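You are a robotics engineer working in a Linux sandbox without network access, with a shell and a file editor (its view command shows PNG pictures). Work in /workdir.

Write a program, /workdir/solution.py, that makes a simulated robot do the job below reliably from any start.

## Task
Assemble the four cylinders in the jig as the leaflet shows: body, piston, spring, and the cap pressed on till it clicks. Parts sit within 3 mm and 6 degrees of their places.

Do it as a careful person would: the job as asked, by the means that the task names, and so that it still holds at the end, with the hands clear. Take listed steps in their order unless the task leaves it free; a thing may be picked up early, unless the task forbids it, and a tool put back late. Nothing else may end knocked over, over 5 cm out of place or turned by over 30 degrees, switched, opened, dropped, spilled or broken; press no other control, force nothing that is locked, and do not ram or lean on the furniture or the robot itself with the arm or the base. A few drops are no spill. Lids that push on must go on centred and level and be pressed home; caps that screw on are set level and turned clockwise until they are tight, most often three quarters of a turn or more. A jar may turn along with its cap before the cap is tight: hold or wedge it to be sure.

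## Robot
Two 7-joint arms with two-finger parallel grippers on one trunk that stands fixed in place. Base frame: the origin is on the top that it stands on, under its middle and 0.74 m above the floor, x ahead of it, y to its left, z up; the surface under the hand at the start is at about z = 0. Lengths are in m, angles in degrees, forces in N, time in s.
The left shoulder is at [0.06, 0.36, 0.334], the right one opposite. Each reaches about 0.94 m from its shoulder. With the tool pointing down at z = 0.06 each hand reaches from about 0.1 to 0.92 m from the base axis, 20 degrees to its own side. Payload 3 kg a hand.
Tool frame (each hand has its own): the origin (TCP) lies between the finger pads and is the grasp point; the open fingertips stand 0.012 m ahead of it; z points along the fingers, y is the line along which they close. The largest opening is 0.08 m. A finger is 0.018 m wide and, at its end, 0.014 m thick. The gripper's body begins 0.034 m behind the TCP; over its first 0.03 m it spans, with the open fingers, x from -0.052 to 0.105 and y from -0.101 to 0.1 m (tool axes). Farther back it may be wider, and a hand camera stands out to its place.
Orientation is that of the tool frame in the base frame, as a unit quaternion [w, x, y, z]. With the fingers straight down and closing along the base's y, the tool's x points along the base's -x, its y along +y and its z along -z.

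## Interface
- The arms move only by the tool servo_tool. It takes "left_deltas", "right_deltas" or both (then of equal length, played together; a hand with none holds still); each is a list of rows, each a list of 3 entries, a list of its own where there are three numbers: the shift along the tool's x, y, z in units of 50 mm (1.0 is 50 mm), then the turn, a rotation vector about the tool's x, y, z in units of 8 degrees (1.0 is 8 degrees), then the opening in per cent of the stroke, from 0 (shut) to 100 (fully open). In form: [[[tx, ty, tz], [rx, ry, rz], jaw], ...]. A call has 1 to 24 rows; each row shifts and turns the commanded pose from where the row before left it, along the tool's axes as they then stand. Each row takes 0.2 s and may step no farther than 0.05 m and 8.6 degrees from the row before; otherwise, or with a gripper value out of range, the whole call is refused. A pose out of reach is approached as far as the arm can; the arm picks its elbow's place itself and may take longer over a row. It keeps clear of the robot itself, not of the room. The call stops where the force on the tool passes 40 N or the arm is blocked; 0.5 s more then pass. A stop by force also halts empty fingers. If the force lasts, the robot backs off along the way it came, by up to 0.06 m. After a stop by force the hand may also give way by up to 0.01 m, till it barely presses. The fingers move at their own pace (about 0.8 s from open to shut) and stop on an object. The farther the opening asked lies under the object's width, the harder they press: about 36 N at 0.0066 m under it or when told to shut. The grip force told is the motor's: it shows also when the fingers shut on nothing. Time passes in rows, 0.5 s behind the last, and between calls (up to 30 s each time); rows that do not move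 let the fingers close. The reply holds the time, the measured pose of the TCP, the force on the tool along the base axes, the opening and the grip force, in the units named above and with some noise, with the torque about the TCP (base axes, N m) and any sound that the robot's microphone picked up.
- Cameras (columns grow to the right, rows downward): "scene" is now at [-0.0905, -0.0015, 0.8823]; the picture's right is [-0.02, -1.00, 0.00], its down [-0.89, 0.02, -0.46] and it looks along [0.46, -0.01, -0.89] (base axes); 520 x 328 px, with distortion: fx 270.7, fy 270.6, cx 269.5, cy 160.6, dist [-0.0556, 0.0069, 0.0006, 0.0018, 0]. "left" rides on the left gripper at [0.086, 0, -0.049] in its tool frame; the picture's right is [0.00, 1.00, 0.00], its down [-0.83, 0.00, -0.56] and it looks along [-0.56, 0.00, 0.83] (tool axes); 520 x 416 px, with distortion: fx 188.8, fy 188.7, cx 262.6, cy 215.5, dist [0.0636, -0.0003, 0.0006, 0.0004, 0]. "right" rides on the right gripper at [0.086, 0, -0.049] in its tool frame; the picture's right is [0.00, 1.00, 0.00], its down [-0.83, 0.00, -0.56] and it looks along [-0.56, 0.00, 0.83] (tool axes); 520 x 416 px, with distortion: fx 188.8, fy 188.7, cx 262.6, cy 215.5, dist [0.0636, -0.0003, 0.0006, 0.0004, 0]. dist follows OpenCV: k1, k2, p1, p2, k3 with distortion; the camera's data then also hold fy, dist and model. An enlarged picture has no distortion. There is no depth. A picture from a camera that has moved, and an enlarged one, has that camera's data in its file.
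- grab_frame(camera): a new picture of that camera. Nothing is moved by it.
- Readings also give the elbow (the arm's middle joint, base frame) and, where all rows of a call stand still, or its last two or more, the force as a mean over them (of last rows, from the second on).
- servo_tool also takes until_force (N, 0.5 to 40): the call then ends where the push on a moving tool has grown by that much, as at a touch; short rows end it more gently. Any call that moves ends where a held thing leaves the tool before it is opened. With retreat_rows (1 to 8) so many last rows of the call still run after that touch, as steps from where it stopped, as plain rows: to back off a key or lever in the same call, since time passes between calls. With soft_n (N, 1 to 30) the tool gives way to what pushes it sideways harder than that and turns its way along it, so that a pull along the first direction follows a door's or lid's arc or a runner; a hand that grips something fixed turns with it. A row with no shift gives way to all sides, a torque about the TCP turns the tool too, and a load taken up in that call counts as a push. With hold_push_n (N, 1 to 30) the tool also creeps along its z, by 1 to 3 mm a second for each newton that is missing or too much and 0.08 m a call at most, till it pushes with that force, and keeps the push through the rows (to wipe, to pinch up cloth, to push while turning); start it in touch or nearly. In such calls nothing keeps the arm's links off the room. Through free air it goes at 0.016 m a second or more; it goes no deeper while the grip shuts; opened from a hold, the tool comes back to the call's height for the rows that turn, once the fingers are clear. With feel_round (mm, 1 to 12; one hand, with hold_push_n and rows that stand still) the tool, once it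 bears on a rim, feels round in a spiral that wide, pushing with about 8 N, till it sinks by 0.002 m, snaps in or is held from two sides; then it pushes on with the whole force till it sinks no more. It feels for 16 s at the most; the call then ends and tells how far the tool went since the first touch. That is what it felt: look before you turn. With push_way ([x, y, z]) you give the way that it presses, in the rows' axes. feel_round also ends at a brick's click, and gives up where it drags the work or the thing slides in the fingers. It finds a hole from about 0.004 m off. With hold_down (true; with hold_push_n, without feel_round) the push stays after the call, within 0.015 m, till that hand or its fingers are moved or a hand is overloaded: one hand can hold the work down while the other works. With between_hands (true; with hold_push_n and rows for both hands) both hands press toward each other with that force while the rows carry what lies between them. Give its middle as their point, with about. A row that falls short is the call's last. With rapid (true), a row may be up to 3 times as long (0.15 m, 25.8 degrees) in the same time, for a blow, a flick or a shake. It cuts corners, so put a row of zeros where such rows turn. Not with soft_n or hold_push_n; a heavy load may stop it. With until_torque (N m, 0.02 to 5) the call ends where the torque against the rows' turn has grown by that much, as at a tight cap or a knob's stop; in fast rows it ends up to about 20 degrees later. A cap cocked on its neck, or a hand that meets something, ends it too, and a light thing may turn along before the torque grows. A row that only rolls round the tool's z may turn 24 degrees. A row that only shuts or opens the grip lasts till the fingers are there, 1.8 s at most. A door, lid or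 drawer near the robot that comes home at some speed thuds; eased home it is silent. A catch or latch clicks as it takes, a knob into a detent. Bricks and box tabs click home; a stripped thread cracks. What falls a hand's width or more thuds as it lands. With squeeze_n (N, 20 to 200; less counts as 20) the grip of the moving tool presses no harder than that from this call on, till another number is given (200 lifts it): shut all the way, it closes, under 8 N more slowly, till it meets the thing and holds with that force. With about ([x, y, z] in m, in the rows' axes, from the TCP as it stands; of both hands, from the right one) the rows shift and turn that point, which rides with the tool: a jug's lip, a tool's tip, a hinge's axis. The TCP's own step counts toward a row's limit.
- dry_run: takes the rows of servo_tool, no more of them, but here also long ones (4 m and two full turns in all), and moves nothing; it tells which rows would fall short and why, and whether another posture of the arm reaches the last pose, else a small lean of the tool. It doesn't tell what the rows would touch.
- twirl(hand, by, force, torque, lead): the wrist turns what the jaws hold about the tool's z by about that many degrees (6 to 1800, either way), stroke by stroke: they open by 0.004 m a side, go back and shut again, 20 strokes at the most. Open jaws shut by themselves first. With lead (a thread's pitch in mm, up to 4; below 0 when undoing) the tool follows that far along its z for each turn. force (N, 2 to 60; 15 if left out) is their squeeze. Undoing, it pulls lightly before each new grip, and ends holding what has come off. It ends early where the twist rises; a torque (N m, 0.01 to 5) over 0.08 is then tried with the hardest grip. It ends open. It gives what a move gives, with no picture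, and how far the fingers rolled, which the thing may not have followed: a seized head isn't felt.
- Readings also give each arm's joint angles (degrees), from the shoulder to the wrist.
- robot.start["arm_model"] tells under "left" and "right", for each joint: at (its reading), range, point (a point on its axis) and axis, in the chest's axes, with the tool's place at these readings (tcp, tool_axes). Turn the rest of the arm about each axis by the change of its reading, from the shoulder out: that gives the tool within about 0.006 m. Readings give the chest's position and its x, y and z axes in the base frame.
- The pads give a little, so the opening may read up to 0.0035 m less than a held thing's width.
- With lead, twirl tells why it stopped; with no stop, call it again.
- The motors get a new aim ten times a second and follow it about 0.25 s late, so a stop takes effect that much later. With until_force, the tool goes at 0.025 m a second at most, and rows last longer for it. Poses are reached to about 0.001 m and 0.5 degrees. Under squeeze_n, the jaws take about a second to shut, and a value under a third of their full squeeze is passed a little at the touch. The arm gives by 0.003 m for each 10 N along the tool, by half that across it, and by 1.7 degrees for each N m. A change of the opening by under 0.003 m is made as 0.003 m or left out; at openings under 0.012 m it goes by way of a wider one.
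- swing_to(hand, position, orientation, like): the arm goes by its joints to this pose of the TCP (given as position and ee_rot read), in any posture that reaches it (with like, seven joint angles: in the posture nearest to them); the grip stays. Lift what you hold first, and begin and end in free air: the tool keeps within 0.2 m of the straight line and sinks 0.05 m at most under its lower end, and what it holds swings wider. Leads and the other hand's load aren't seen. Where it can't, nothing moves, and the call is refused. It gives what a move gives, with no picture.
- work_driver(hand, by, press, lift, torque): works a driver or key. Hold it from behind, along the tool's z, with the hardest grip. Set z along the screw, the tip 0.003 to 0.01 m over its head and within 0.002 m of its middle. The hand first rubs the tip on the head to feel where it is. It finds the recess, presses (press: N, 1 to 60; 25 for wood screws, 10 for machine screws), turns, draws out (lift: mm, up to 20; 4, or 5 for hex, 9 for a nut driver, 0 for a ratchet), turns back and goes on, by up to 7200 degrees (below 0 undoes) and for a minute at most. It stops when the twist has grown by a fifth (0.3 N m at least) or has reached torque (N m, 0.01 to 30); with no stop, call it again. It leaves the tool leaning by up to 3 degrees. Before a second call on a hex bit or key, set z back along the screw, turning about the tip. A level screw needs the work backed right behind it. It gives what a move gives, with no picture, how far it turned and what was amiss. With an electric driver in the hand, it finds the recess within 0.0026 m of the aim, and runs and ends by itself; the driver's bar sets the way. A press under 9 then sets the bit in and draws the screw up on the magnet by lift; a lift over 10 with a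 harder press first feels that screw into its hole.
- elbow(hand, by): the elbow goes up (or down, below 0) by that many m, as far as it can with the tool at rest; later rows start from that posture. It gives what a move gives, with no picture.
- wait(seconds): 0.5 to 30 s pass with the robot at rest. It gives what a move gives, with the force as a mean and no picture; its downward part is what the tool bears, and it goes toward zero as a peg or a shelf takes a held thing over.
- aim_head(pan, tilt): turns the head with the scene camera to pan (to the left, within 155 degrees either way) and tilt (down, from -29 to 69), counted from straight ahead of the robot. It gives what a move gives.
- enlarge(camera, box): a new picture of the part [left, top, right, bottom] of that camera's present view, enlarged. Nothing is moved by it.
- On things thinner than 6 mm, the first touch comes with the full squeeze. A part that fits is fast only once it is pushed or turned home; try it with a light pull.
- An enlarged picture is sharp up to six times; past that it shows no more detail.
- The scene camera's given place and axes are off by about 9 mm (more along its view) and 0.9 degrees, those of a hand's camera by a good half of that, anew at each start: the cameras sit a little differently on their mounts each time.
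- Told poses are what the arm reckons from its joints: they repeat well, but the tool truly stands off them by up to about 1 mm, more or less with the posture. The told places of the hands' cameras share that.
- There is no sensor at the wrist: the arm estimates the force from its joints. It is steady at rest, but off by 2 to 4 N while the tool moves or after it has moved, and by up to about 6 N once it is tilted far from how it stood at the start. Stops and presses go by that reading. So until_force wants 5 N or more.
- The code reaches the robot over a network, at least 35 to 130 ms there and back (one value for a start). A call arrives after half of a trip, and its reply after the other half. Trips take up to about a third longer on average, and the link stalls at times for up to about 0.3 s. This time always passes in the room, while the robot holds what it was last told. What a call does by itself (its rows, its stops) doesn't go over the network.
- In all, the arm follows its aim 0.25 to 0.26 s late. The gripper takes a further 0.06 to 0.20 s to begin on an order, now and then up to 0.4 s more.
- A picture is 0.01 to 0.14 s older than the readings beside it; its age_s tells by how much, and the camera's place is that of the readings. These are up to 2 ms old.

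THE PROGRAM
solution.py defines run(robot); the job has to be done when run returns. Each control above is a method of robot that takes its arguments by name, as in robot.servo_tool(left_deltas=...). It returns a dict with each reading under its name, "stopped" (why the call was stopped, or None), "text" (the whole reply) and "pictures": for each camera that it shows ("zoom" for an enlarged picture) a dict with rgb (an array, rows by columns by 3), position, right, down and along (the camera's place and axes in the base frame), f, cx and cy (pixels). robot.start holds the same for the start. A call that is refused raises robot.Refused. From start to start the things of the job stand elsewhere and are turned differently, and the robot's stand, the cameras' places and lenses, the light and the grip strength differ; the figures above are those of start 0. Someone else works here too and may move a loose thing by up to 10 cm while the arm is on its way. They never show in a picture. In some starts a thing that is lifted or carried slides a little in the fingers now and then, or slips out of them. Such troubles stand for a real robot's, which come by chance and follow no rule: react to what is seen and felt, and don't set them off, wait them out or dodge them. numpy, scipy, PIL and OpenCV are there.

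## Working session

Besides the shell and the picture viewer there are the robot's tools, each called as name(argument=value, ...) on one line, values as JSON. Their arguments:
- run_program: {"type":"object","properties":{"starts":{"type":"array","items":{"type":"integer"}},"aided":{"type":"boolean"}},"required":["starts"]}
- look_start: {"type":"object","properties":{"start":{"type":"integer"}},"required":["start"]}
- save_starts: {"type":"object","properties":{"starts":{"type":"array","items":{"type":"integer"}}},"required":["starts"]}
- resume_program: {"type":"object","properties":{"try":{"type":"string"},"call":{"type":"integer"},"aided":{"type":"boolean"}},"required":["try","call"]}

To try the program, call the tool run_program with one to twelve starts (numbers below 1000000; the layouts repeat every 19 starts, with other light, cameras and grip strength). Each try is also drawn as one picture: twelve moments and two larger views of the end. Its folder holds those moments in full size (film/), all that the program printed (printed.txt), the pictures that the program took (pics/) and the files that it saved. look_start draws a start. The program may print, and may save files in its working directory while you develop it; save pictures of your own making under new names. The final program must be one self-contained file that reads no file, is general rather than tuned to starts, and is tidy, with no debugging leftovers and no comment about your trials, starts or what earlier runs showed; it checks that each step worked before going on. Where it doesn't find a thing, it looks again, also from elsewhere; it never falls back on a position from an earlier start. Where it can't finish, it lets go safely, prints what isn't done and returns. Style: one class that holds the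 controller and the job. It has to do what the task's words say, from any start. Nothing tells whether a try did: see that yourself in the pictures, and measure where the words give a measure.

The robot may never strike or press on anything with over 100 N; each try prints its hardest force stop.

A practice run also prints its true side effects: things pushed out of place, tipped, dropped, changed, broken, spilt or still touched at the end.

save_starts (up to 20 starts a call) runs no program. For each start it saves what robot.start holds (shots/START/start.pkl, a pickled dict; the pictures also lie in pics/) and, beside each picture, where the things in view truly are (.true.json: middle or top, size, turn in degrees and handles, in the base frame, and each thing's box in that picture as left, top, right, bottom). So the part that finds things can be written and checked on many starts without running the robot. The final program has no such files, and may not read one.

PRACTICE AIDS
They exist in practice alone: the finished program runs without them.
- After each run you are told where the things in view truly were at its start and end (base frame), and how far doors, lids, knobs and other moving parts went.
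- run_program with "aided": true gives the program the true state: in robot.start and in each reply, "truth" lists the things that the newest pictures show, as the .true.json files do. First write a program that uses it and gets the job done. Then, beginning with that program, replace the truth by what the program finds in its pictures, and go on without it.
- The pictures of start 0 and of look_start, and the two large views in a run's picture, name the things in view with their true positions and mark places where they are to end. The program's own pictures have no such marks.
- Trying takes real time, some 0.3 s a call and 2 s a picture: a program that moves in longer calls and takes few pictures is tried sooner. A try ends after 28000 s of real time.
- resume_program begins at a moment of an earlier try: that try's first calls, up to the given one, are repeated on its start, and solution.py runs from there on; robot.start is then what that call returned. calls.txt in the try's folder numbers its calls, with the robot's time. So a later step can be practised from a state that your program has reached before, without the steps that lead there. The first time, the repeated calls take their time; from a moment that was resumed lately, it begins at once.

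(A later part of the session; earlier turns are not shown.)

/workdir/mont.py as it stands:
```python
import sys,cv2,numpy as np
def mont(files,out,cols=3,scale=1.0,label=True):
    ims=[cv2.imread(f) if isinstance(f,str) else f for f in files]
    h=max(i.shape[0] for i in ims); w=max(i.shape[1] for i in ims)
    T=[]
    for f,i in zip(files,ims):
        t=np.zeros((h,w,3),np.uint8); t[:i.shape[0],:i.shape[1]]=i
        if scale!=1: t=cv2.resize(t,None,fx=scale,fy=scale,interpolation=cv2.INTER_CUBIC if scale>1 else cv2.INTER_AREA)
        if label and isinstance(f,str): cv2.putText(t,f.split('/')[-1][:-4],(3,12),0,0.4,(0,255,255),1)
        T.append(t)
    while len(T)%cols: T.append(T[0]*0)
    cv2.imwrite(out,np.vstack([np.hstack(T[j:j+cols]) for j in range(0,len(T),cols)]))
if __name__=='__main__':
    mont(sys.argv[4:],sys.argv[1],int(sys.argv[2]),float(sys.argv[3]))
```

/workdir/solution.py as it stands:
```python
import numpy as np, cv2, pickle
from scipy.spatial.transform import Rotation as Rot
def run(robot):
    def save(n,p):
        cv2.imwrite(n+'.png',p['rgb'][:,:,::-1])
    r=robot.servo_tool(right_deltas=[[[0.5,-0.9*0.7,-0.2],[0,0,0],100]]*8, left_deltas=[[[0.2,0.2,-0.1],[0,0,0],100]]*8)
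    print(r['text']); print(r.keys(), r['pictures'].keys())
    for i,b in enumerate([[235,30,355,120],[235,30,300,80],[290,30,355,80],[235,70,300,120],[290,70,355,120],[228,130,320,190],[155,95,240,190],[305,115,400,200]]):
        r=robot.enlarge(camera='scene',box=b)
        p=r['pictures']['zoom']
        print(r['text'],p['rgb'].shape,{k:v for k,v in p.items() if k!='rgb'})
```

View /workdir/v/a.png

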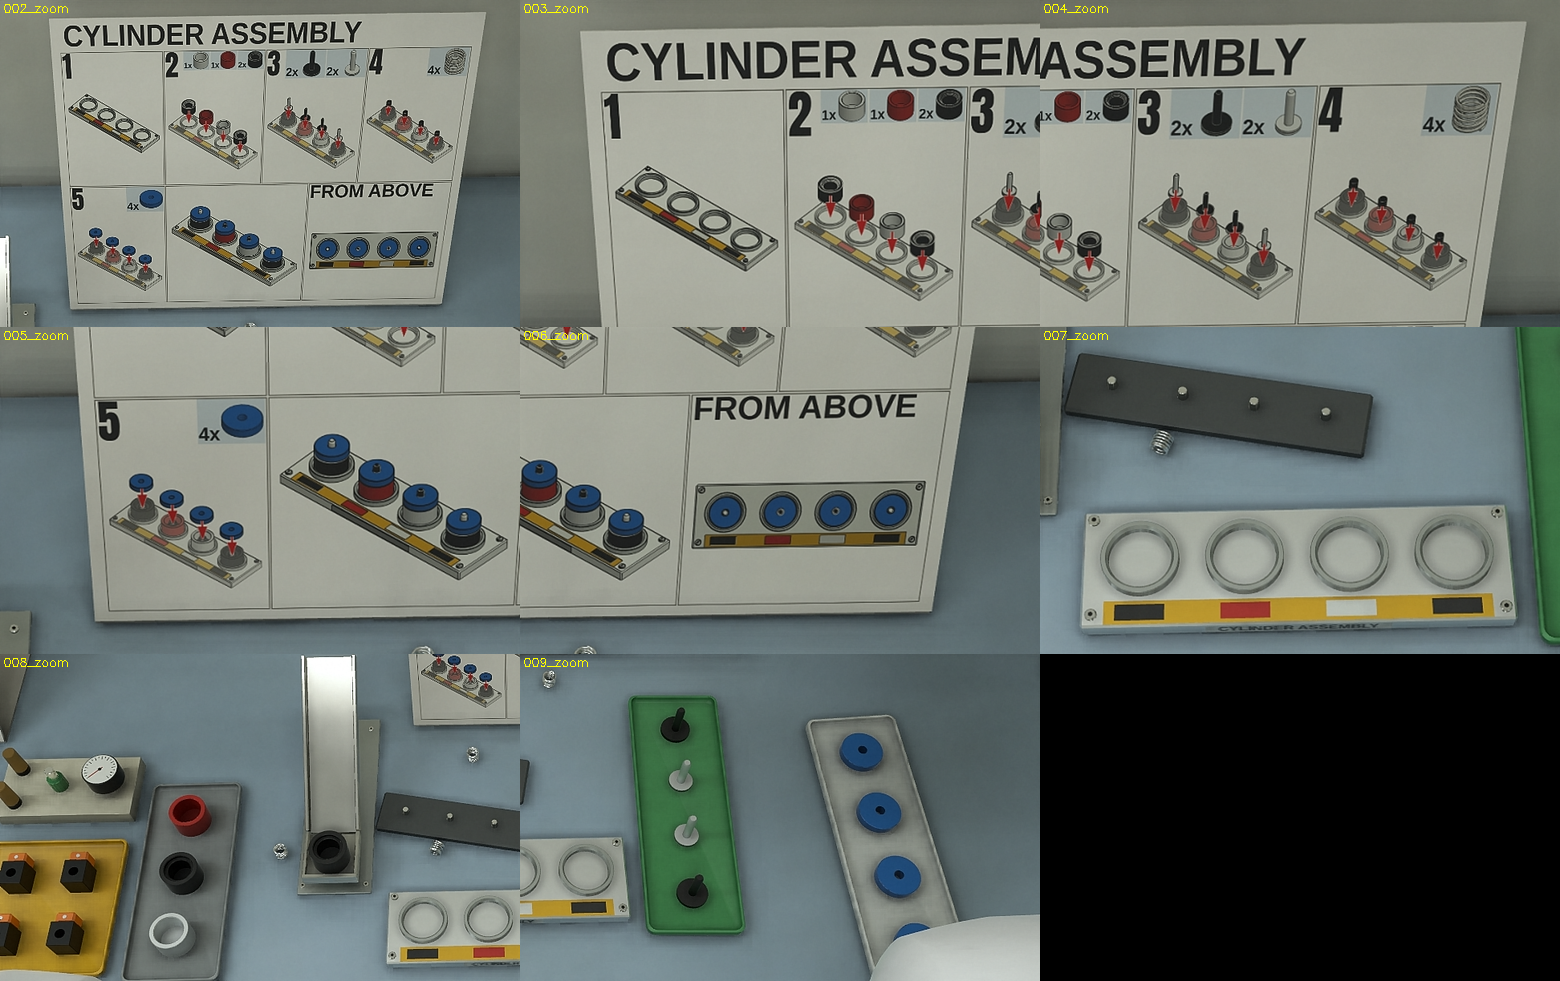

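View /workdir/runs/003_start0/film.png

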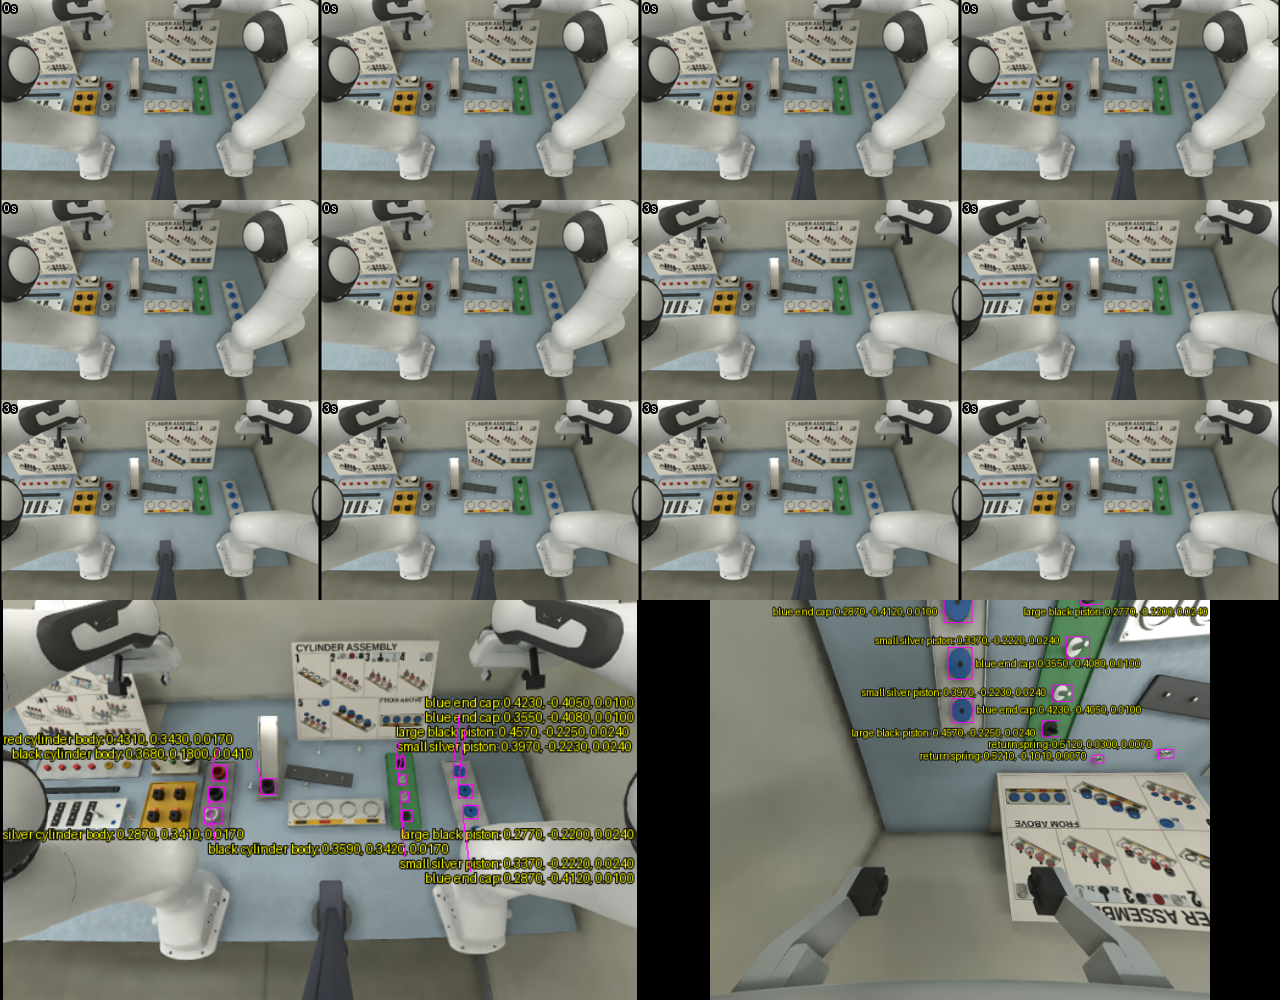

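```bash
cd /workdir; cat > xlib.py <<'EOF'
import numpy as np, cv2, pickle, time
from scipy.spatial.transform import Rotation as Rot
DOWN=np.array([[-1,0,0],[0,1,0],[0,0,-1.]])
def ori(yaw=0,tilt=0):
    return Rot.from_euler('z',yaw,degrees=True).as_matrix()@DOWN@Rot.from_euler('y',tilt,degrees=True).as_matrix()
class X:
    def __init__(s,robot):
        s.r=robot; s.s=robot.start; s.jaw={h:min(100,s.s[h+'_opening']/0.08*100) for h in('left','right')}; s.log=[]
    def pose(s,h):
        q=s.s[h+'_ee_rot']; return np.array(s.s[h+'_position']),Rot.from_quat([q[1],q[2],q[3],q[0]]).as_matrix()
    def move(s,h,p=None,R=None,jaw=None,step=0.04,hold=0,**kw):
        p0,R0=s.pose(h); p=p0 if p is None else np.array(p,float); R=R0 if R is None else R
        if jaw is not None: s.jaw[h]=jaw
        rv=Rot.from_matrix(R0.T@R).as_rotvec()
        n=int(max(1,np.ceil(np.linalg.norm(p-p0)/step),np.ceil(np.degrees(np.linalg.norm(rv))/8)))
        rows=[]
        for i in range(n):
            Ri=R0@Rot.from_rotvec(rv*i/n).as_matrix()
            rows.append([(Ri.T@(p-p0)/n/0.05).tolist(),(np.degrees(rv)/n/8).tolist(),s.jaw[h]])
        rows+=[[[0,0,0],[0,0,0],s.jaw[h]]]*hold
        for k in range(0,len(rows),24):
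            s.s=s.r.servo_tool(**{h+'_deltas':rows[k:k+24]},**kw)
            if s.s['stopped']: break
        return s.s
    def show(s,h,tag=''):
        t=s.s
        extra=[l for l in t['text'].split('\n') if not l.startswith(('left','right','chest','head','time','truth'))]
        print(tag,t['time'],t[h+'_position'],t[h+'_ee_rot'],'F',t[h+'_ft_force'],'M',t[h+'_moment'],'op',t[h+'_opening'],t[h+'_grip_force'],'stop',t['stopped'],extra)
    def pic(s,cam,box=None,tag=''):
        r=s.r.grab_frame(camera=cam) if box is None else s.r.enlarge(camera=cam,box=[int(b) for b in box])
        p=r['pictures'][cam if box is None else 'zoom']
        s.log.append(dict(tag=tag,cam=cam,pic=p,box=box,state={k:v for k,v in s.s.items() if k not in('pictures','text')},truth=r.get('truth')))
        return r
    def zoom(s,h,P,size=90,tag=''):
        p,R=s.pose(h); q=R.T@(np.array(P)-p)-np.array([0.086,0,-0.049])
        c=np.array([[0,1,0],[-0.827,0,-0.562],[-0.562,0,0.827]])@q
        u=c[:2]/c[2]; u=u*(1+0.0636*u@u)*188.8+[262.6,215.5]
        return s.pic(h,[u[0]-size/2,u[1]-size*.4,u[0]+size/2,u[1]+size*.4],tag)
    def save(s): pickle.dump(s.log,open('log.pkl','wb'))
EOF
cat xlib.py > solution.py; cat >> solution.py <<'EOF'
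def run(robot):
    x=X(robot)
    x.move('right',[0.42,-0.3,0.3]); 
    x.move('left',[0.40,0.342,0.3])
    x.move('left',[0.359,0.342,0.08]); x.show('left')
    r=x.pic('left'); print(r.keys(), r['text'])
    x.zoom('left',[0.359,0.342,0.02]); x.zoom('left',[0.431,0.343,0.02]); x.zoom('left',[0.287,0.341,0.02],120)
    x.move('left',[0.359,0.342,0.2]); x.move('left',[0.368,0.18,0.2]); x.pic('left'); x.zoom('left',[0.368,0.18,0.04])
    x.move('left',[0.368,0.18,0.12]); x.pic('left'); x.zoom('left',[0.368,0.18,0.04],130)
    x.move('left',[0.368,0.30,0.2],ori(90)); x.pic('left');x.show('left')
    x.move('left',[0.368,0.4,0.3],ori(0))
    x.move('right',[0.39,0.05,0.3]);x.move('right',[0.39,0.05,0.1]);x.pic('right'); x.zoom('right',[0.39,0.07,0.007],60)
    x.move('right',[0.30,0.0,0.1]);x.pic('right'); x.zoom('right',[0.30,0.0,0.01],120)
    x.move('right',[0.397,-0.223,0.1]);x.pic('right'); x.zoom('right',[0.397,-0.223,0.024],80); x.zoom('right',[0.457,-0.225,0.024],80)
    x.move('right',[0.355,-0.408,0.1]);x.move('right',[0.355,-0.408,0.04]);x.pic('right'); x.zoom('right',[0.355,-0.408,0.01],100); x.zoom('right',[0.423,-0.408,0.01],70)
    x.save()
EOF
```

```text
(no output)
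```

run_program(starts=[0], aided=true)

```text
start 0: the program ran to its end; ended at 29 s after 33 calls; force stops 0; side effects: none; picture: runs/004_start0/film.png
truly, at the start (base frame, m): black cylinder body middle [0.368, 0.18, 0.041], turned -90.0 degrees; small silver piston middle [0.397, -0.223, 0.024], turned -91.0 degrees; return spring middle [0.39, 0.07, 0.007], turned 67.0 degrees; red cylinder body middle [0.431, 0.343, 0.017], turned -89.0 degrees; large black piston middle [0.277, -0.22, 0.024], turned -91.0 degrees; return spring middle [0.521, -0.101, 0.007], turned -16.0 degrees; silver cylinder body middle [0.287, 0.341, 0.017], turned -89.0 degrees; large black piston middle [0.457, -0.225, 0.024], turned -91.0 degrees; return spring middle [0.389, 0.241, 0.007], turned -171.0 degrees; black cylinder body middle [0.359, 0.342, 0.017], turned -89.0 degrees; small silver piston middle [0.337, -0.222, 0.024], turned -91.0 degrees; return spring middle [0.512, 0.03, 0.007], turned 144.0 degrees; blue end cap middle [0.219, -0.415, 0.01], turned -87.0 degrees; blue end cap middle [0.287, -0.412, 0.01], turned -87.0 degrees; blue end cap middle [0.355, -0.408, 0.01], turned -87.0 degrees; blue end cap middle [0.423, -0.405, 0.01], turned -87.0 degrees
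truly, at the end (base frame, m): black cylinder body middle [0.368, 0.18, 0.041], turned -90.0 degrees; small silver piston middle [0.397, -0.223, 0.024], turned -91.0 degrees; red cylinder body middle [0.431, 0.343, 0.017], turned -89.0 degrees; large black piston middle [0.277, -0.22, 0.024], turned -91.0 degrees; silver cylinder body middle [0.287, 0.341, 0.017], turned -89.0 degrees; large black piston middle [0.457, -0.225, 0.024], turned -91.0 degrees; return spring middle [0.389, 0.241, 0.007], turned -171.0 degrees; black cylinder body middle [0.359, 0.342, 0.017], turned -89.0 degrees; small silver piston middle [0.337, -0.222, 0.024], turned -91.0 degrees; blue end cap middle [0.287, -0.412, 0.01], turned -87.0 degrees; blue end cap middle [0.355, -0.408, 0.01], turned -87.0 degrees; blue end cap middle [0.423, -0.405, 0.01], turned -87.0 degrees; long white tray middle [0.321, -0.41, 0.005], turned -87.0 degrees; long green tray middle [0.367, -0.222, 0.005], turned -91.0 degrees; pressure gauge middle [0.473, 0.437, 0.027], turned -90.0 degrees; solenoid coil middle [0.365, 0.452, 0.017], turned -90.0 degrees
 6.0 [0.3586, 0.3421, 0.0806] [0.0, 0.0, 1.0, 0.0] F [-0.4, 0.6, 0.7] M [0.02, -0.02, 0.0] op 0.08 0.1 stop None []
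dict_keys(['stopped', 'text', 'taken', 'truth', 'pictures']) taken
 13.5 [0.3678, 0.3001, 0.1989] [0.001, 0.708, -0.707, 0.001] F [-0.7, -0.4, -1.3] M [0.08, -0.13, -0.06] op 0.08 0.1 stop None []
```

```bash
cd /workdir; ls runs/004_start0 runs/004_start0/pics | grep -v json | tr '\n' ' '; f=($(ls runs/004_start0/pics/*.png | tail -n +4)); python3 mont.py v/a.png 3 1 ${f[@]:0:9}; python3 mont.py v/b.png 3 1 ${f[@]:9:12}
```

```text
runs/004_start0: calls.txt film film.png log.pkl pics printed.txt solution.py  runs/004_start0/pics: 000_left.png 000_right.png 000_scene.png 005_left.png 006_zoom.png 007_zoom.png 008_zoom.png 011_left.png 012_zoom.png 014_left.png 015_zoom.png 018_left.png 023_right.png 024_zoom.png 026_right.png 027_zoom.png 030_right.png 031_zoom.png 032_zoom.png 035_right.png 036_zoom.png 037_zoom.png 
```

View /workdir/v/a.png

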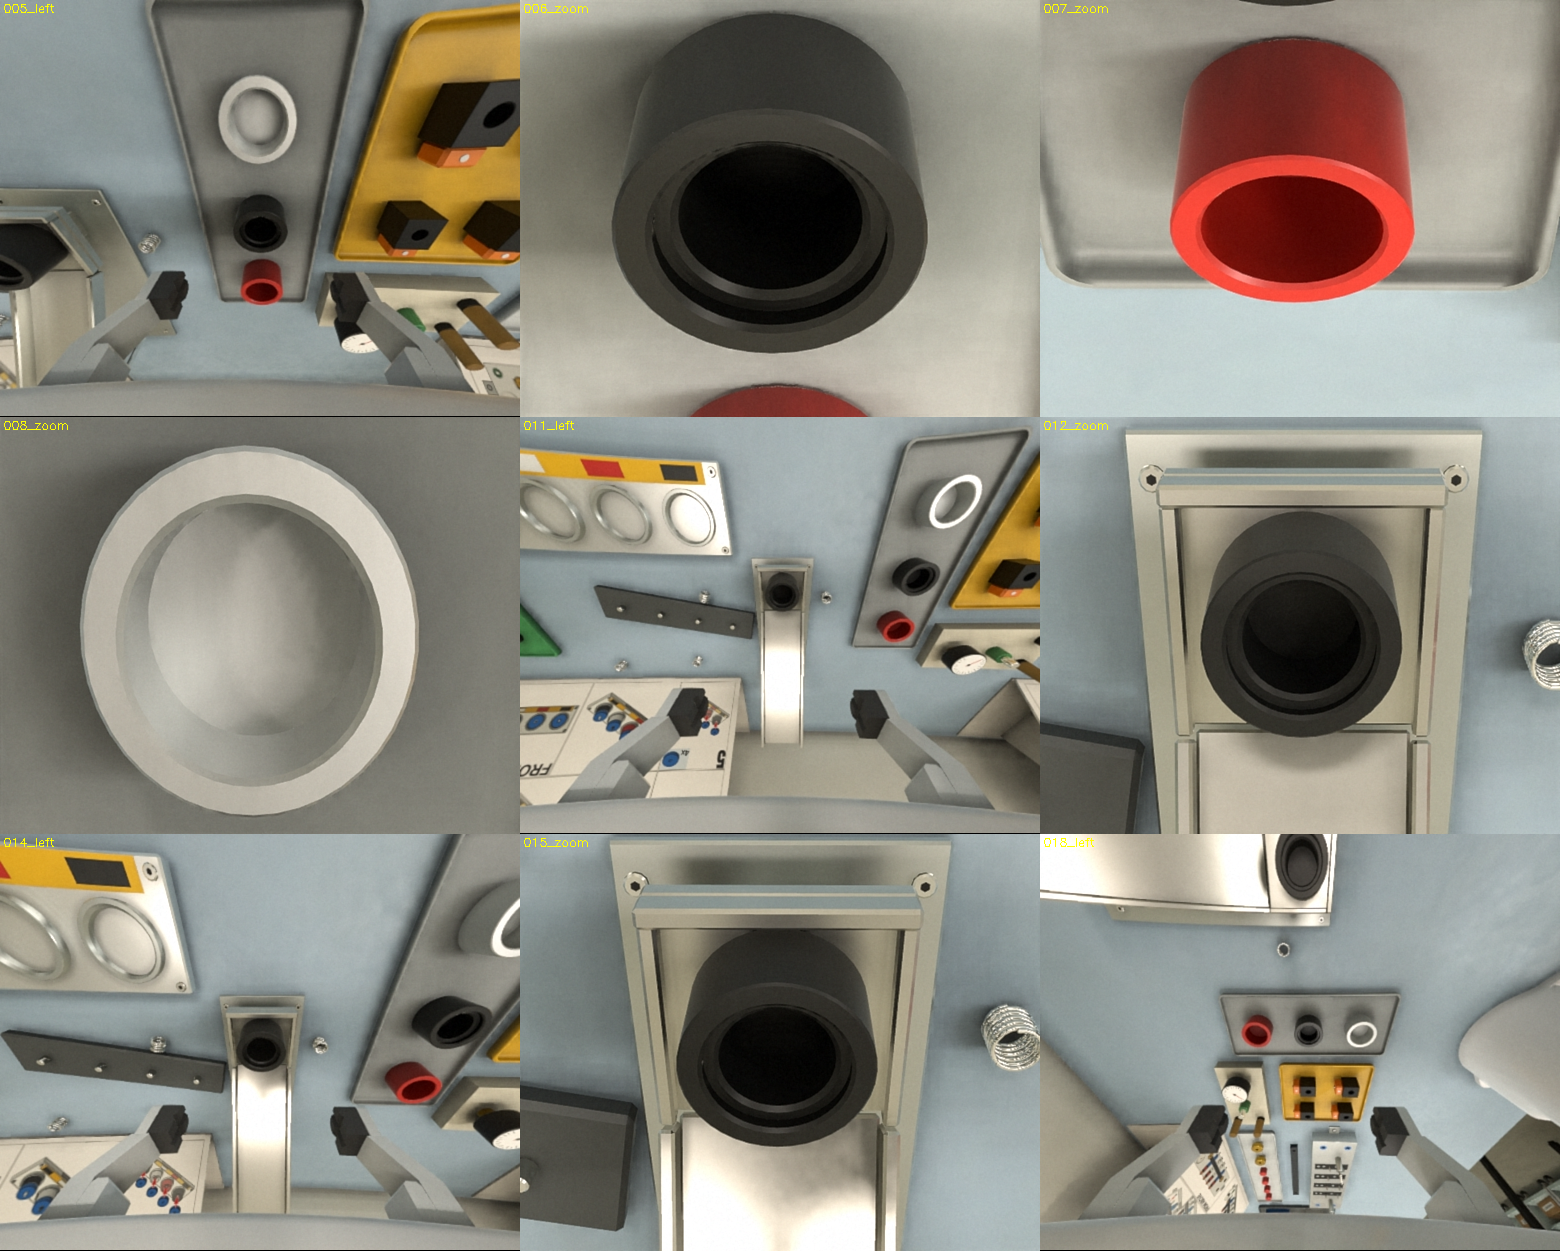

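View /workdir/v/b.png

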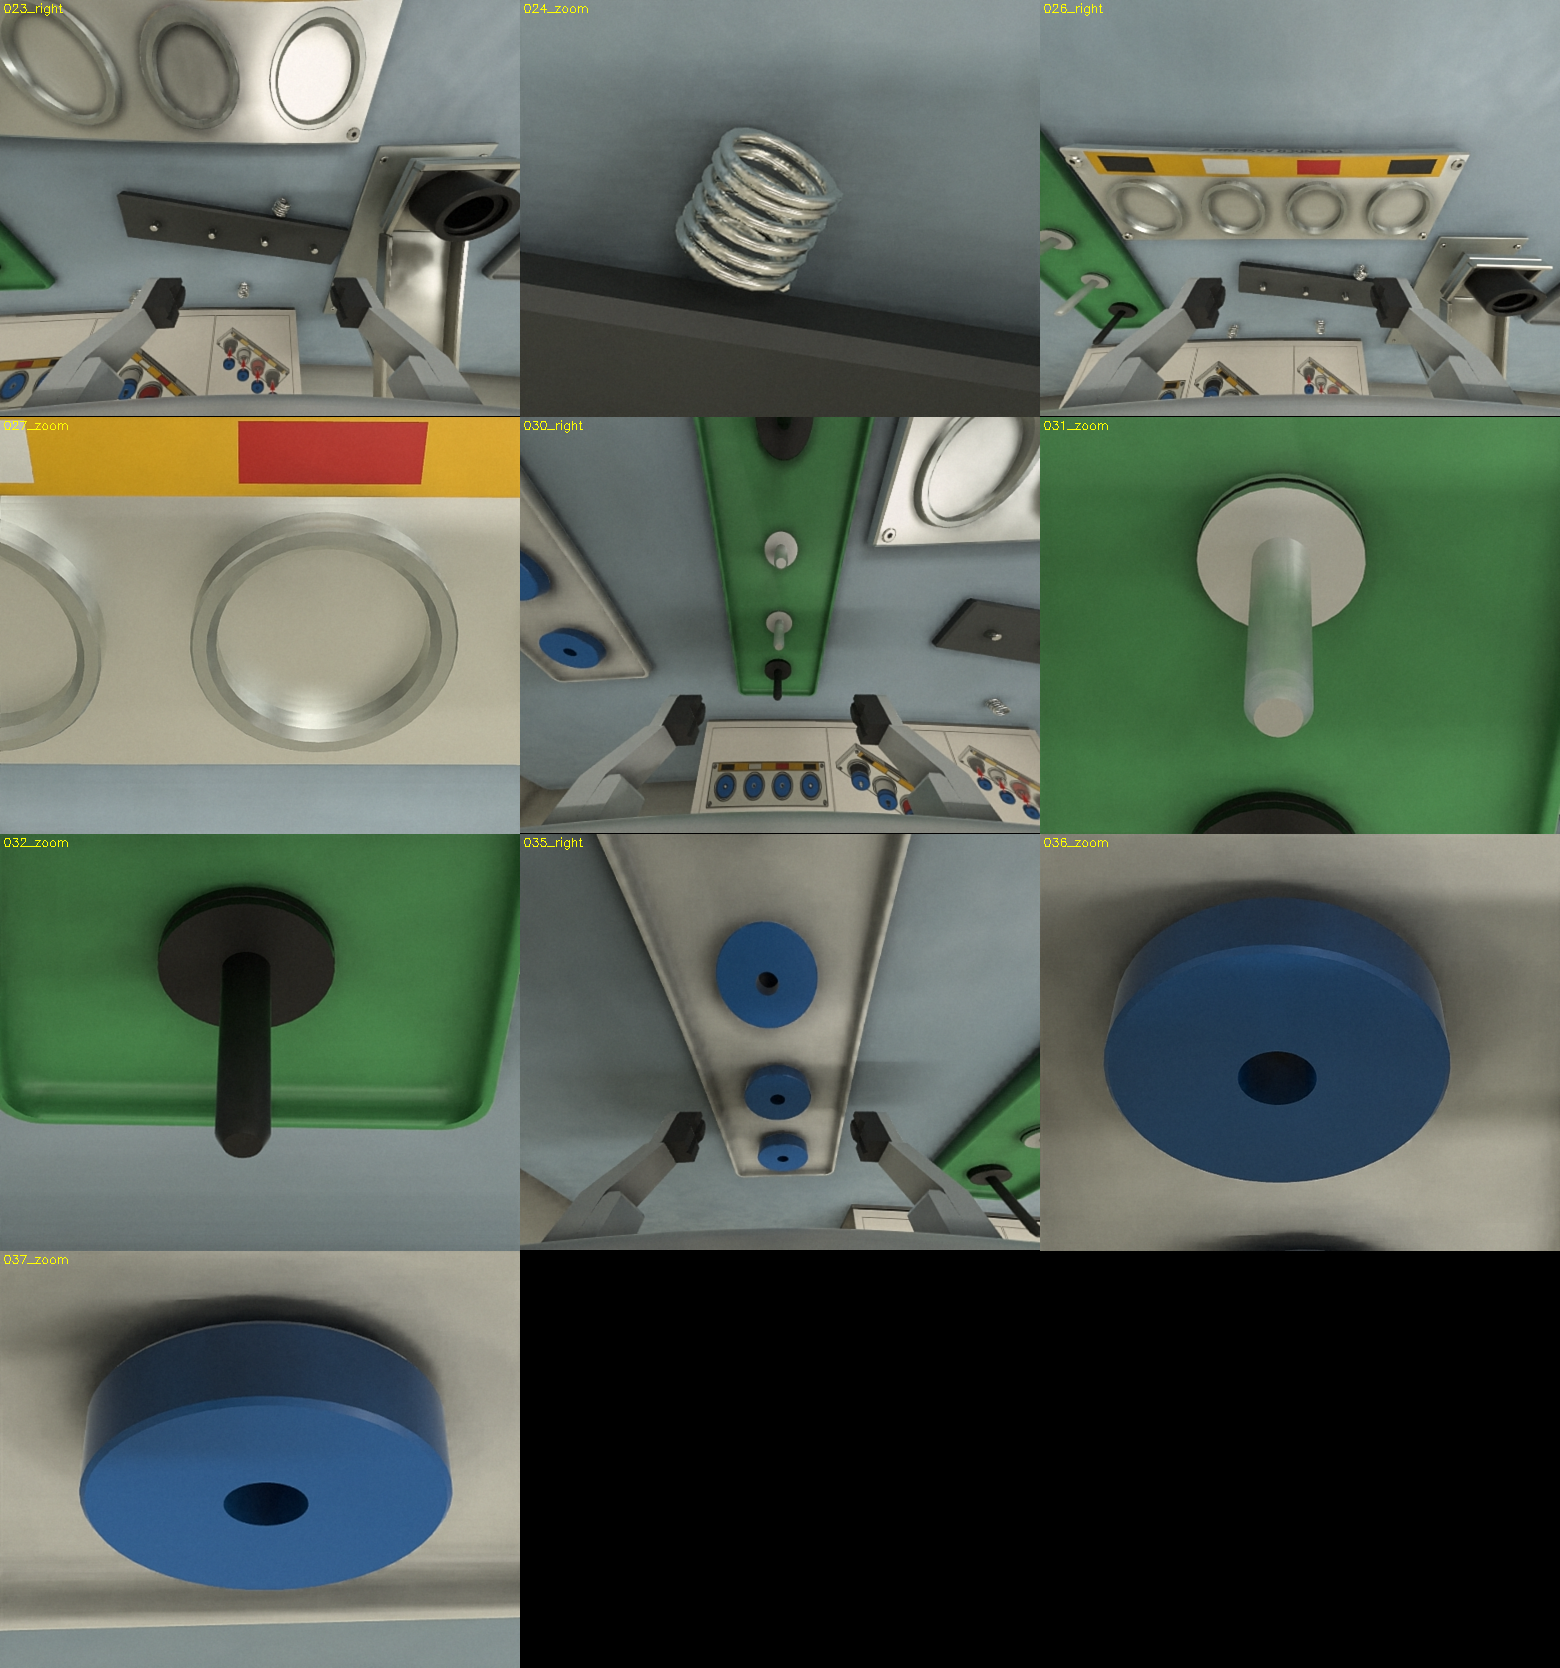

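```bash
cd /workdir; cat xlib.py > solution.py; cat >> solution.py <<'EOF'
def run(robot):
    x=X(robot)
    x.move('left',[0.45,0.4,0.3])
    x.move('right',[0.45,-0.1,0.3]); 
    J=np.array([0.29,-0.02,0.012])
    def views(h):
        for yaw,tilt,d,z in [(0,0,0.02,0.1),(0,0,0.07,0.1),(45,0,0.03,0.11),(90,0,0.05,0.13),(0,20,0.08,0.12),(-45,0,0.03,0.11),(-90,0,0.05,0.13),(-45,20,0.06,0.12),(0,-15,0.0,0.12),(0,0,0.04,0.2)]:
            a=np.radians(yaw); p=J+d*np.array([np.cos(a),np.sin(a),0]); p[2]=z
            x.move(h,p,ori(yaw,-tilt),hold=2); x.show(h); x.pic(h,tag='cal')
    views('right')
    x.move('right',[0.33,-0.02,0.08],ori(0),hold=2)
    for dy in (-0.1,-0.034,0.034,0.1): x.zoom('right',[0.295,-0.02+dy,0.012],130,tag='seat')
    x.move('right',[0.30,-0.02,0.15],ori(0),hold=2)
    x.move('right',[0.20,-0.02,0.05],ori(0),hold=2); x.pic('right',tag='fing')
    x.pic('right',[130,255,210,340],tag='fing'); x.pic('right',[315,255,395,340],tag='fing')
    x.move('right',[0.20,-0.02,0.15],ori(0))
    x.move('right',[0.35,-0.3,0.2],ori(0))
    x.move('left',[0.35,0.1,0.3]); 
    views('left')
    x.move('left',[0.35,0.0,0.3],ori(-90,35),hold=2); x.show('left'); x.pic('left',tag='grip')
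    x.move('left',[0.35,-0.1,0.3],ori(-90,0),hold=2)
    x.move('right',[0.35,-0.33,0.15],ori(90),hold=2); x.pic('left',tag='grip')
    x.move('left',[0.35,-0.1,0.17],ori(-90,30),hold=2); x.pic('left',tag='grip')
    x.move('right',[0.35,-0.33,0.15],ori(0),hold=2); x.pic('left',tag='grip')
    x.move('right',[0.45,-0.33,0.25],ori(0),hold=2)
    x.move('left',[0.40,0.0,0.2],ori(0),hold=2)
    x.move('left',[0.40,0.03,0.13],ori(90),hold=2); x.pic('left',tag='chute')
    x.save()
EOF
```

```text
(no output)
```

run_program(starts=[0], aided=true)

```text
start 0: the program ran to its end; ended at 84 s after 68 calls; force stops 2, the hardest at 47 N; side effects: pressed on wallx- with the arm or base; picture: runs/005_start0/film.png
truly, at the start (base frame, m): black cylinder body middle [0.368, 0.18, 0.041], turned -90.0 degrees; small silver piston middle [0.397, -0.223, 0.024], turned -91.0 degrees; return spring middle [0.39, 0.07, 0.007], turned 67.0 degrees; red cylinder body middle [0.431, 0.343, 0.017], turned -89.0 degrees; large black piston middle [0.277, -0.22, 0.024], turned -91.0 degrees; return spring middle [0.521, -0.101, 0.007], turned -16.0 degrees; silver cylinder body middle [0.287, 0.341, 0.017], turned -89.0 degrees; large black piston middle [0.457, -0.225, 0.024], turned -91.0 degrees; return spring middle [0.389, 0.241, 0.007], turned -171.0 degrees; black cylinder body middle [0.359, 0.342, 0.017], turned -89.0 degrees; small silver piston middle [0.337, -0.222, 0.024], turned -91.0 degrees; return spring middle [0.512, 0.03, 0.007], turned 144.0 degrees; blue end cap middle [0.219, -0.415, 0.01], turned -87.0 degrees; blue end cap middle [0.287, -0.412, 0.01], turned -87.0 degrees; blue end cap middle [0.355, -0.408, 0.01], turned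 -87.0 degrees; blue end cap middle [0.423, -0.405, 0.01], turned -87.0 degrees
truly, at the end (base frame, m): black cylinder body middle [0.368, 0.18, 0.041], turned -90.0 degrees; small silver piston middle [0.397, -0.223, 0.024], turned -91.0 degrees; return spring middle [0.39, 0.07, 0.007], turned 67.0 degrees; red cylinder body middle [0.431, 0.343, 0.017], turned -89.0 degrees; large black piston middle [0.277, -0.22, 0.024], turned -91.0 degrees; return spring middle [0.521, -0.101, 0.007], turned -16.0 degrees; silver cylinder body middle [0.287, 0.341, 0.017], turned -89.0 degrees; large black piston middle [0.457, -0.225, 0.024], turned -91.0 degrees; black cylinder body middle [0.359, 0.342, 0.017], turned -89.0 degrees; small silver piston middle [0.337, -0.222, 0.024], turned -91.0 degrees; return spring middle [0.512, 0.03, 0.007], turned 144.0 degrees; blue end cap middle [0.219, -0.415, 0.01], turned -87.0 degrees; blue end cap middle [0.287, -0.412, 0.01], turned -87.0 degrees; blue end cap middle [0.355, -0.408, 0.01], turned -87.0 degrees; blue end cap middle [0.423, -0.405, 0.01], turned -87.0 degrees; spring holder middle [0.42, 0.031, 0.009], turned -101.0 degrees
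 ['hardest press of base, trunk or arm so far: 153 N', 'stops so far: 1']
 55.0 [0.3632, -0.021, 0.1179] [0.149, 0.054, 0.987, 0.001] F [-0.3, -0.3, -0.5] M [0.15, -0.01, 0.07] op 0.08 0.1 stop stopped in row 3 (right hand): the arm was blocked (hand on the other arm); the commanded pose is now the measured one ['the right forearm leant on something, up to 161 N', 'hardest press of base, trunk or arm so far: 157 N', 'stops so far: 2', 'stopped in row 3 (right hand): the arm was blocked (hand on the other arm); the commanded pose is now the measured one']
 56.3 [0.3508, -0.0257, 0.1177] [0.115, 0.178, 0.977, 0.002] F [-0.4, 1.4, -0.3] M [-0.05, 0.03, 0.0] op 0.08 0.0 stop stopped in row 4 (right hand): the force on the tool passed its limit at 40 N (the readings are from after the stop); the commanded pose is now the measured one ['the right forearm leant on something, up to 36 N', 'hardest press of base, trunk or arm so far: 157 N', 'stops so far: 3, the hardest at 40 N', 'stopped in row 4 (right hand): the force on the tool passed its limit at 40 N (the readings are from after the stop); the commanded pose is now the measured one']
 58.1 [0.3327, -0.0631, 0.1204] [0.16, 0.376, 0.91, -0.066] F [-0.3, 1.1, -0.7] M [-0.14, 0.09, 0.01] op 0.08 0.0 stop None ['hardest press of base, trunk or arm so far: 157 N', 'stops so far: 3, the hardest at 40 N']
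 60.9 [0.2802, -0.0205, 0.1188] [-0.091, 0.05, 0.995, -0.006] F [-26.5, 6.1, 2.0] M [-0.76, -3.01, -2.6] op 0.08 0.1 stop None ['hardest press of base, trunk or arm so far: 157 N', 'stops so far: 3, the hardest at 40 N']
 63.1 [0.3009, -0.0149, 0.1414] [-0.056, 0.03, 0.998, 0.023] F [0.1, -0.2, -0.4] M [0.06, 0.03, -0.09] op 0.08 0.0 stop stopped in row 3 (right hand): the force on the tool passed its limit at 47 N (the readings are from after the stop) (hand on the other arm); the commanded pose is now the measured one ['the right forearm leant on something, up to 281 N', 'hardest press of base, trunk or arm so far: 280 N', 'stops so far: 4, the hardest at 47 N', 'stopped in row 3 (right hand): the force on the tool passed its limit at 47 N (the readings are from after the stop) (hand on the other arm); the commanded pose is now the measured one']
 66.5 [0.3503, 0.0003, 0.2999] [-0.212, 0.674, 0.674, 0.214] F [-0.2, 0.3, 0.2] M [0.05, 0.04, -0.12] op 0.08 0.1 stop None ['the right forearm leant on something, up to 37 N', 'hardest press of base, trunk or arm so far: 280 N', 'stops so far: 4, the hardest at 47 N']
```

```bash
cd /workdir; cut -c1-330 runs/005_start0/printed.txt | head -18; python3 -c "
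import pickle
L=pickle.load(open('runs/005_start0/log.pkl','rb'))
for l in L:
    s=l['state']; h=l['cam']
    print(l['tag'],h,s[h+'_position'],s[h+'_joint angles'],s[h+'_elbow'], s.get(h+' joints allow a turn about the tool\'s z of'))
"
```

```text
 5.5 [0.3095, -0.02, 0.1006] [0.0, 0.0, 1.0, 0.0] F [0.8, 0.7, -0.5] M [0.01, 0.14, -0.07] op 0.08 0.2 stop None []
 6.9 [0.3604, -0.0197, 0.0997] [0.0, 0.0, 1.0, 0.0] F [-0.9, 0.1, 0.7] M [-0.07, -0.1, -0.05] op 0.08 0.2 stop None []
 9.1 [0.3115, 0.0015, 0.1096] [-0.003, -0.382, 0.924, 0.0] F [0.3, -0.2, 1.3] M [0.09, 0.01, -0.05] op 0.08 0.1 stop None []
 11.3 [0.2893, 0.03, 0.1311] [0.002, -0.706, 0.708, -0.001] F [-0.4, 0.4, -0.1] M [0.0, -0.02, -0.19] op 0.08 0.1 stop None []
 14.7 [0.3708, -0.0199, 0.1193] [0.174, -0.005, 0.985, 0.003] F [-0.4, 0.6, -0.2] M [0.08, 0.02, 0.05] op 0.08 0.0 stop None []
 17.1 [0.3104, -0.0409, 0.11] [-0.003, 0.383, 0.924, -0.002] F [0.2, 0.5, 0.2] M [-0.01, 0.13, -0.17] op 0.08 0.0 stop None []
 22.0 [0.2903, -0.0694, 0.1306] [0.001, 0.71, 0.705, 0.0] F [0.5, 1.1, 1.4] M [-0.14, 0.17, -0.14] op 0.08 0.0 stop None []
 24.4 [0.3326, -0.063, 0.1197] [0.161, 0.375, 0.911, -0.068] F [-0.3, -0.1, -1.5] M [-0.12, -0.12, 0.01] op 0.08 0.1 stop None []
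 27.1 [0.2897, -0.0197, 0.12] [-0.126, 0.001, 0.992, 0.004] F [0.1, 0.0, 0.1] M [0.04, 0.16, -0.08] op 0.08 0.2 stop None []
 28.8 [0.3307, -0.0201, 0.1996] [-0.002, -0.002, 1.0, -0.002] F [0.3, 0.1, 1.0] M [-0.14, 0.09, -0.17] op 0.08 0.0 stop None []
 42.8 [0.3097, -0.0208, 0.1001] [0.0, 0.0, 1.0, 0.0] F [-0.2, 0.8, 0.2] M [-0.03, 0.07, -0.07] op 0.08 0.1 stop None ['hardest press of base, trunk or arm so far: 153 N', 'stops so far: 1']
 44.2 [0.3611, -0.0195, 0.1] [0.0, 0.0, 1.0, 0.0] F [-1.1, 0.7, 0.9] M [-0.05, -0.06, 0.11] op 0.08 0.1 stop None ['hardest press of base, trunk or arm so far: 153 N', 'stops so far: 1']
 46.4 [0.3111, 0.0009, 0.1107] [0.0, -0.383, 0.924, -0.003] F [0.0, -1.1, 0.3] M [0.19, -0.06, -0.05] op 0.08 0.1 stop None ['hardest press of base, trunk or arm so far: 153 N', 'stops so far: 1']
 49.4 [0.2904, 0.0296, 0.1296] [-0.001, -0.707, 0.708, 0.001] F [-0.5, -0.5, -0.6] M [0.1, -0.1, 0.02] op 0.08 0.1 stop None ['hardest press of base, trunk or arm so far: 153 N', 'stops so far: 1']
 52.9 [0.3686, -0.0197, 0.1201] [0.176, 0.001, 0.984, 0.001] F [-0.1, 0.0, -0.9] M [-0.05, 0.1, 0.05] op 0.08 0.0 stop None ['hardest press of base, trunk or arm so far: 153 N', 'stops so far: 1']
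 55.0 [0.3632, -0.021, 0.1179] [0.149, 0.054, 0.987, 0.001] F [-0.3, -0.3, -0.5] M [0.15, -0.01, 0.07] op 0.08 0.1 stop stopped in row 3 (right hand): the arm was blocked (hand on the other arm); the commanded pose is now the measured one ['the right forearm leant on something, up to 161 N', 'hardest press of base, trunk or arm 
 56.3 [0.3508, -0.0257, 0.1177] [0.115, 0.178, 0.977, 0.002] F [-0.4, 1.4, -0.3] M [-0.05, 0.03, 0.0] op 0.08 0.0 stop stopped in row 4 (right hand): the force on the tool passed its limit at 40 N (the readings are from after the stop); the commanded pose is now the measured one ['the right forearm leant on something, up to 36 N
 58.1 [0.3327, -0.0631, 0.1204] [0.16, 0.376, 0.91, -0.066] F [-0.3, 1.1, -0.7] M [-0.14, 0.09, 0.01] op 0.08 0.0 stop None ['hardest press of base, trunk or arm so far: 157 N', 'stops so far: 3, the hardest at 40 N']
cal right [0.3095, -0.02, 0.1006] [29.9, 7.7, 22.3, 152.1, -8.1, 21.0, 59.6] [0.147, -0.274, 0.6368] [60.0, -310.0]
cal right [0.3604, -0.0197, 0.0997] [27.4, 11.7, 19.5, 146.1, -9.9, 23.2, 55.7] [0.172, -0.2709, 0.628] [70.0, -300.0]
cal right [0.3115, 0.0015, 0.1096] [24.2, 8.9, 29.1, 148.6, -10.2, 24.2, 17.5] [0.153, -0.2739, 0.6351] [110.0, -260.0]
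cal right [0.2893, 0.03, 0.1311] [21.0, 7.3, 37.1, 146.7, -9.7, 27.7, -23.4] [0.1399, -0.276, 0.639] [140.0, -220.0]
cal right [0.3708, -0.0199, 0.1193] [36.4, 8.2, 8.4, 147.8, -58.5, 17.4, 99.4] [0.1541, -0.2759, 0.6349] [20.0, -310.0]
cal right [0.3104, -0.0409, 0.11] [33.2, 3.6, 18.1, 155.1, -2.4, 21.9, 98.6] [0.1281, -0.285, 0.645] [20.0, -310.0]
cal right [0.2903, -0.0694, 0.1306] [154.5, 36.4, -92.0, 156.7, 60.2, 42.9, 100.5] [-0.072, -0.2061, 0.59] [20.0, -320.0]
cal right [0.3326, -0.063, 0.1197] [144.3, 41.7, -79.3, 151.4, 41.1, 34.9, 73.2] [-0.0721, -0.165, 0.5599] [40.0, -330.0]
cal right [0.2897, -0.0197, 0.12] [122.7, 13.8, -67.4, 146.5, 38.0, 43.2, 23.6] [0.067, -0.2289, 0.633] [110.0, -240.0]
cal right [0.3307, -0.0201, 0.1996] [157.4, 24.3, -103.8, 146.6, 34.2, 45.4, 26.4] [-0.013, -0.243, 0.6301] [110.0, -240.0]
seat right [0.3299, -0.0196, 0.0805] [116.1, 25.3, -56.6, 146.0, 48.8, 28.2, 17.0] [0.0438, -0.172, 0.6] [110.0, -300.0]
seat right [0.3299, -0.0196, 0.0805] [116.1, 25.3, -56.6, 146.0, 48.8, 28.2, 17.0] [0.0438, -0.172, 0.6] [110.0, -300.0]
seat right [0.3299, -0.0196, 0.0805] [116.1, 25.3, -56.6, 146.0, 48.8, 28.2, 17.0] [0.0438, -0.172, 0.6] [110.0, -300.0]
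seat right [0.3299, -0.0196, 0.0805] [116.1, 25.3, -56.6, 146.0, 48.8, 28.2, 17.0] [0.0438, -0.172, 0.6] [110.0, -300.0]
fing right [0.2005, -0.0214, 0.0497] [126.8, 20.9, -46.3, 155.6, 58.3, 17.5, 25.4] [0.008, -0.1923, 0.6091] [100.0, -330.0]
fing right [0.2005, -0.0214, 0.0497] [126.8, 20.9, -46.3, 155.6, 58.3, 17.5, 25.4] [0.008, -0.1923, 0.6091] [100.0, -330.0]
fing right [0.2005, -0.0214, 0.0497] [126.8, 20.9, -46.3, 155.6, 58.3, 17.5, 25.4] [0.008, -0.1923, 0.6091] [100.0, -330.0]
cal left [0.3097, -0.0208, 0.1001] [17.7, 14.1, 35.8, 145.3, -20.1, 24.5, 71.1] [0.1798, 0.2709, 0.6239] [310.0, -50.0]
cal left [0.3611, -0.0195, 0.1] [15.9, 17.6, 32.9, 139.7, -21.3, 26.9, 66.7] [0.203, 0.273, 0.614] [300.0, -60.0]
cal left [0.3111, 0.0009, 0.1107] [23.4, 8.4, 29.9, 149.4, -10.3, 23.4, 107.5] [0.1512, 0.276, 0.6361] [350.0, -10.0]
cal left [0.2904, 0.0296, 0.1296] [148.7, 18.2, -87.1, 153.6, 37.6, 31.2, 118.3] [0.015, 0.2362, 0.6328] [350.0, -20.0]
cal left [0.3686, -0.0197, 0.1201] [119.0, 24.5, -59.4, 146.7, 14.5, 11.2, 49.6] [0.0401, 0.177, 0.6041] [300.0, -100.0]
cal left [0.3632, -0.021, 0.1179] [114.1, 21.1, -55.5, 146.5, 12.3, 12.4, 43.9] [0.0578, 0.188, 0.6121] [290.0, -110.0]
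cal left [0.3508, -0.0257, 0.1177] [106.9, 16.7, -48.7, 146.6, 9.3, 14.0, 30.7] [0.0778, 0.2049, 0.621] [270.0, -120.0]
cal left [0.3327, -0.0631, 0.1204] [85.4, 14.4, -24.3, 148.3, 11.8, -0.5, 6.1] [0.106, 0.2119, 0.6207] [270.0, -160.0]
cal left [0.2802, -0.0205, 0.1188] [87.4, 8.8, -28.2, 144.5, 23.2, 35.4, 33.6] [0.1039, 0.2421, 0.635] [250.0, -110.0]
cal left [0.3009, -0.0149, 0.1414] [87.4, 5.8, -30.5, 143.7, 10.9, 37.7, 44.5] [0.1059, 0.259, 0.6411] [250.0, -70.0]
grip left [0.3503, 0.0003, 0.2999] [82.5, 6.0, -24.4, 115.5, -15.7, 89.6, -28.0] [0.1079, 0.258, 0.6401] [180.0, -150.0]
grip left [0.3494, -0.0998, 0.301] [80.0, 1.1, -22.3, 122.1, 0.5, 56.7, -32.7] [0.1052, 0.2841, 0.649] None
grip left [0.35, -0.0995, 0.1942] [79.6, 21.8, -19.8, 109.6, -4.8, 71.0, -27.8] [0.122, 0.179, 0.599] [0.0, -80.0]
grip left [0.35, -0.0995, 0.1945] [79.6, 21.7, -19.8, 109.7, -4.8, 70.9, -27.8] [0.122, 0.179, 0.599] None
chute left [0.4002, 0.0307, 0.1292] [97.0, 14.3, -50.4, 141.8, 21.8, 31.1, 118.2] [0.1069, 0.2239, 0.6269] [340.0, -30.0]
```

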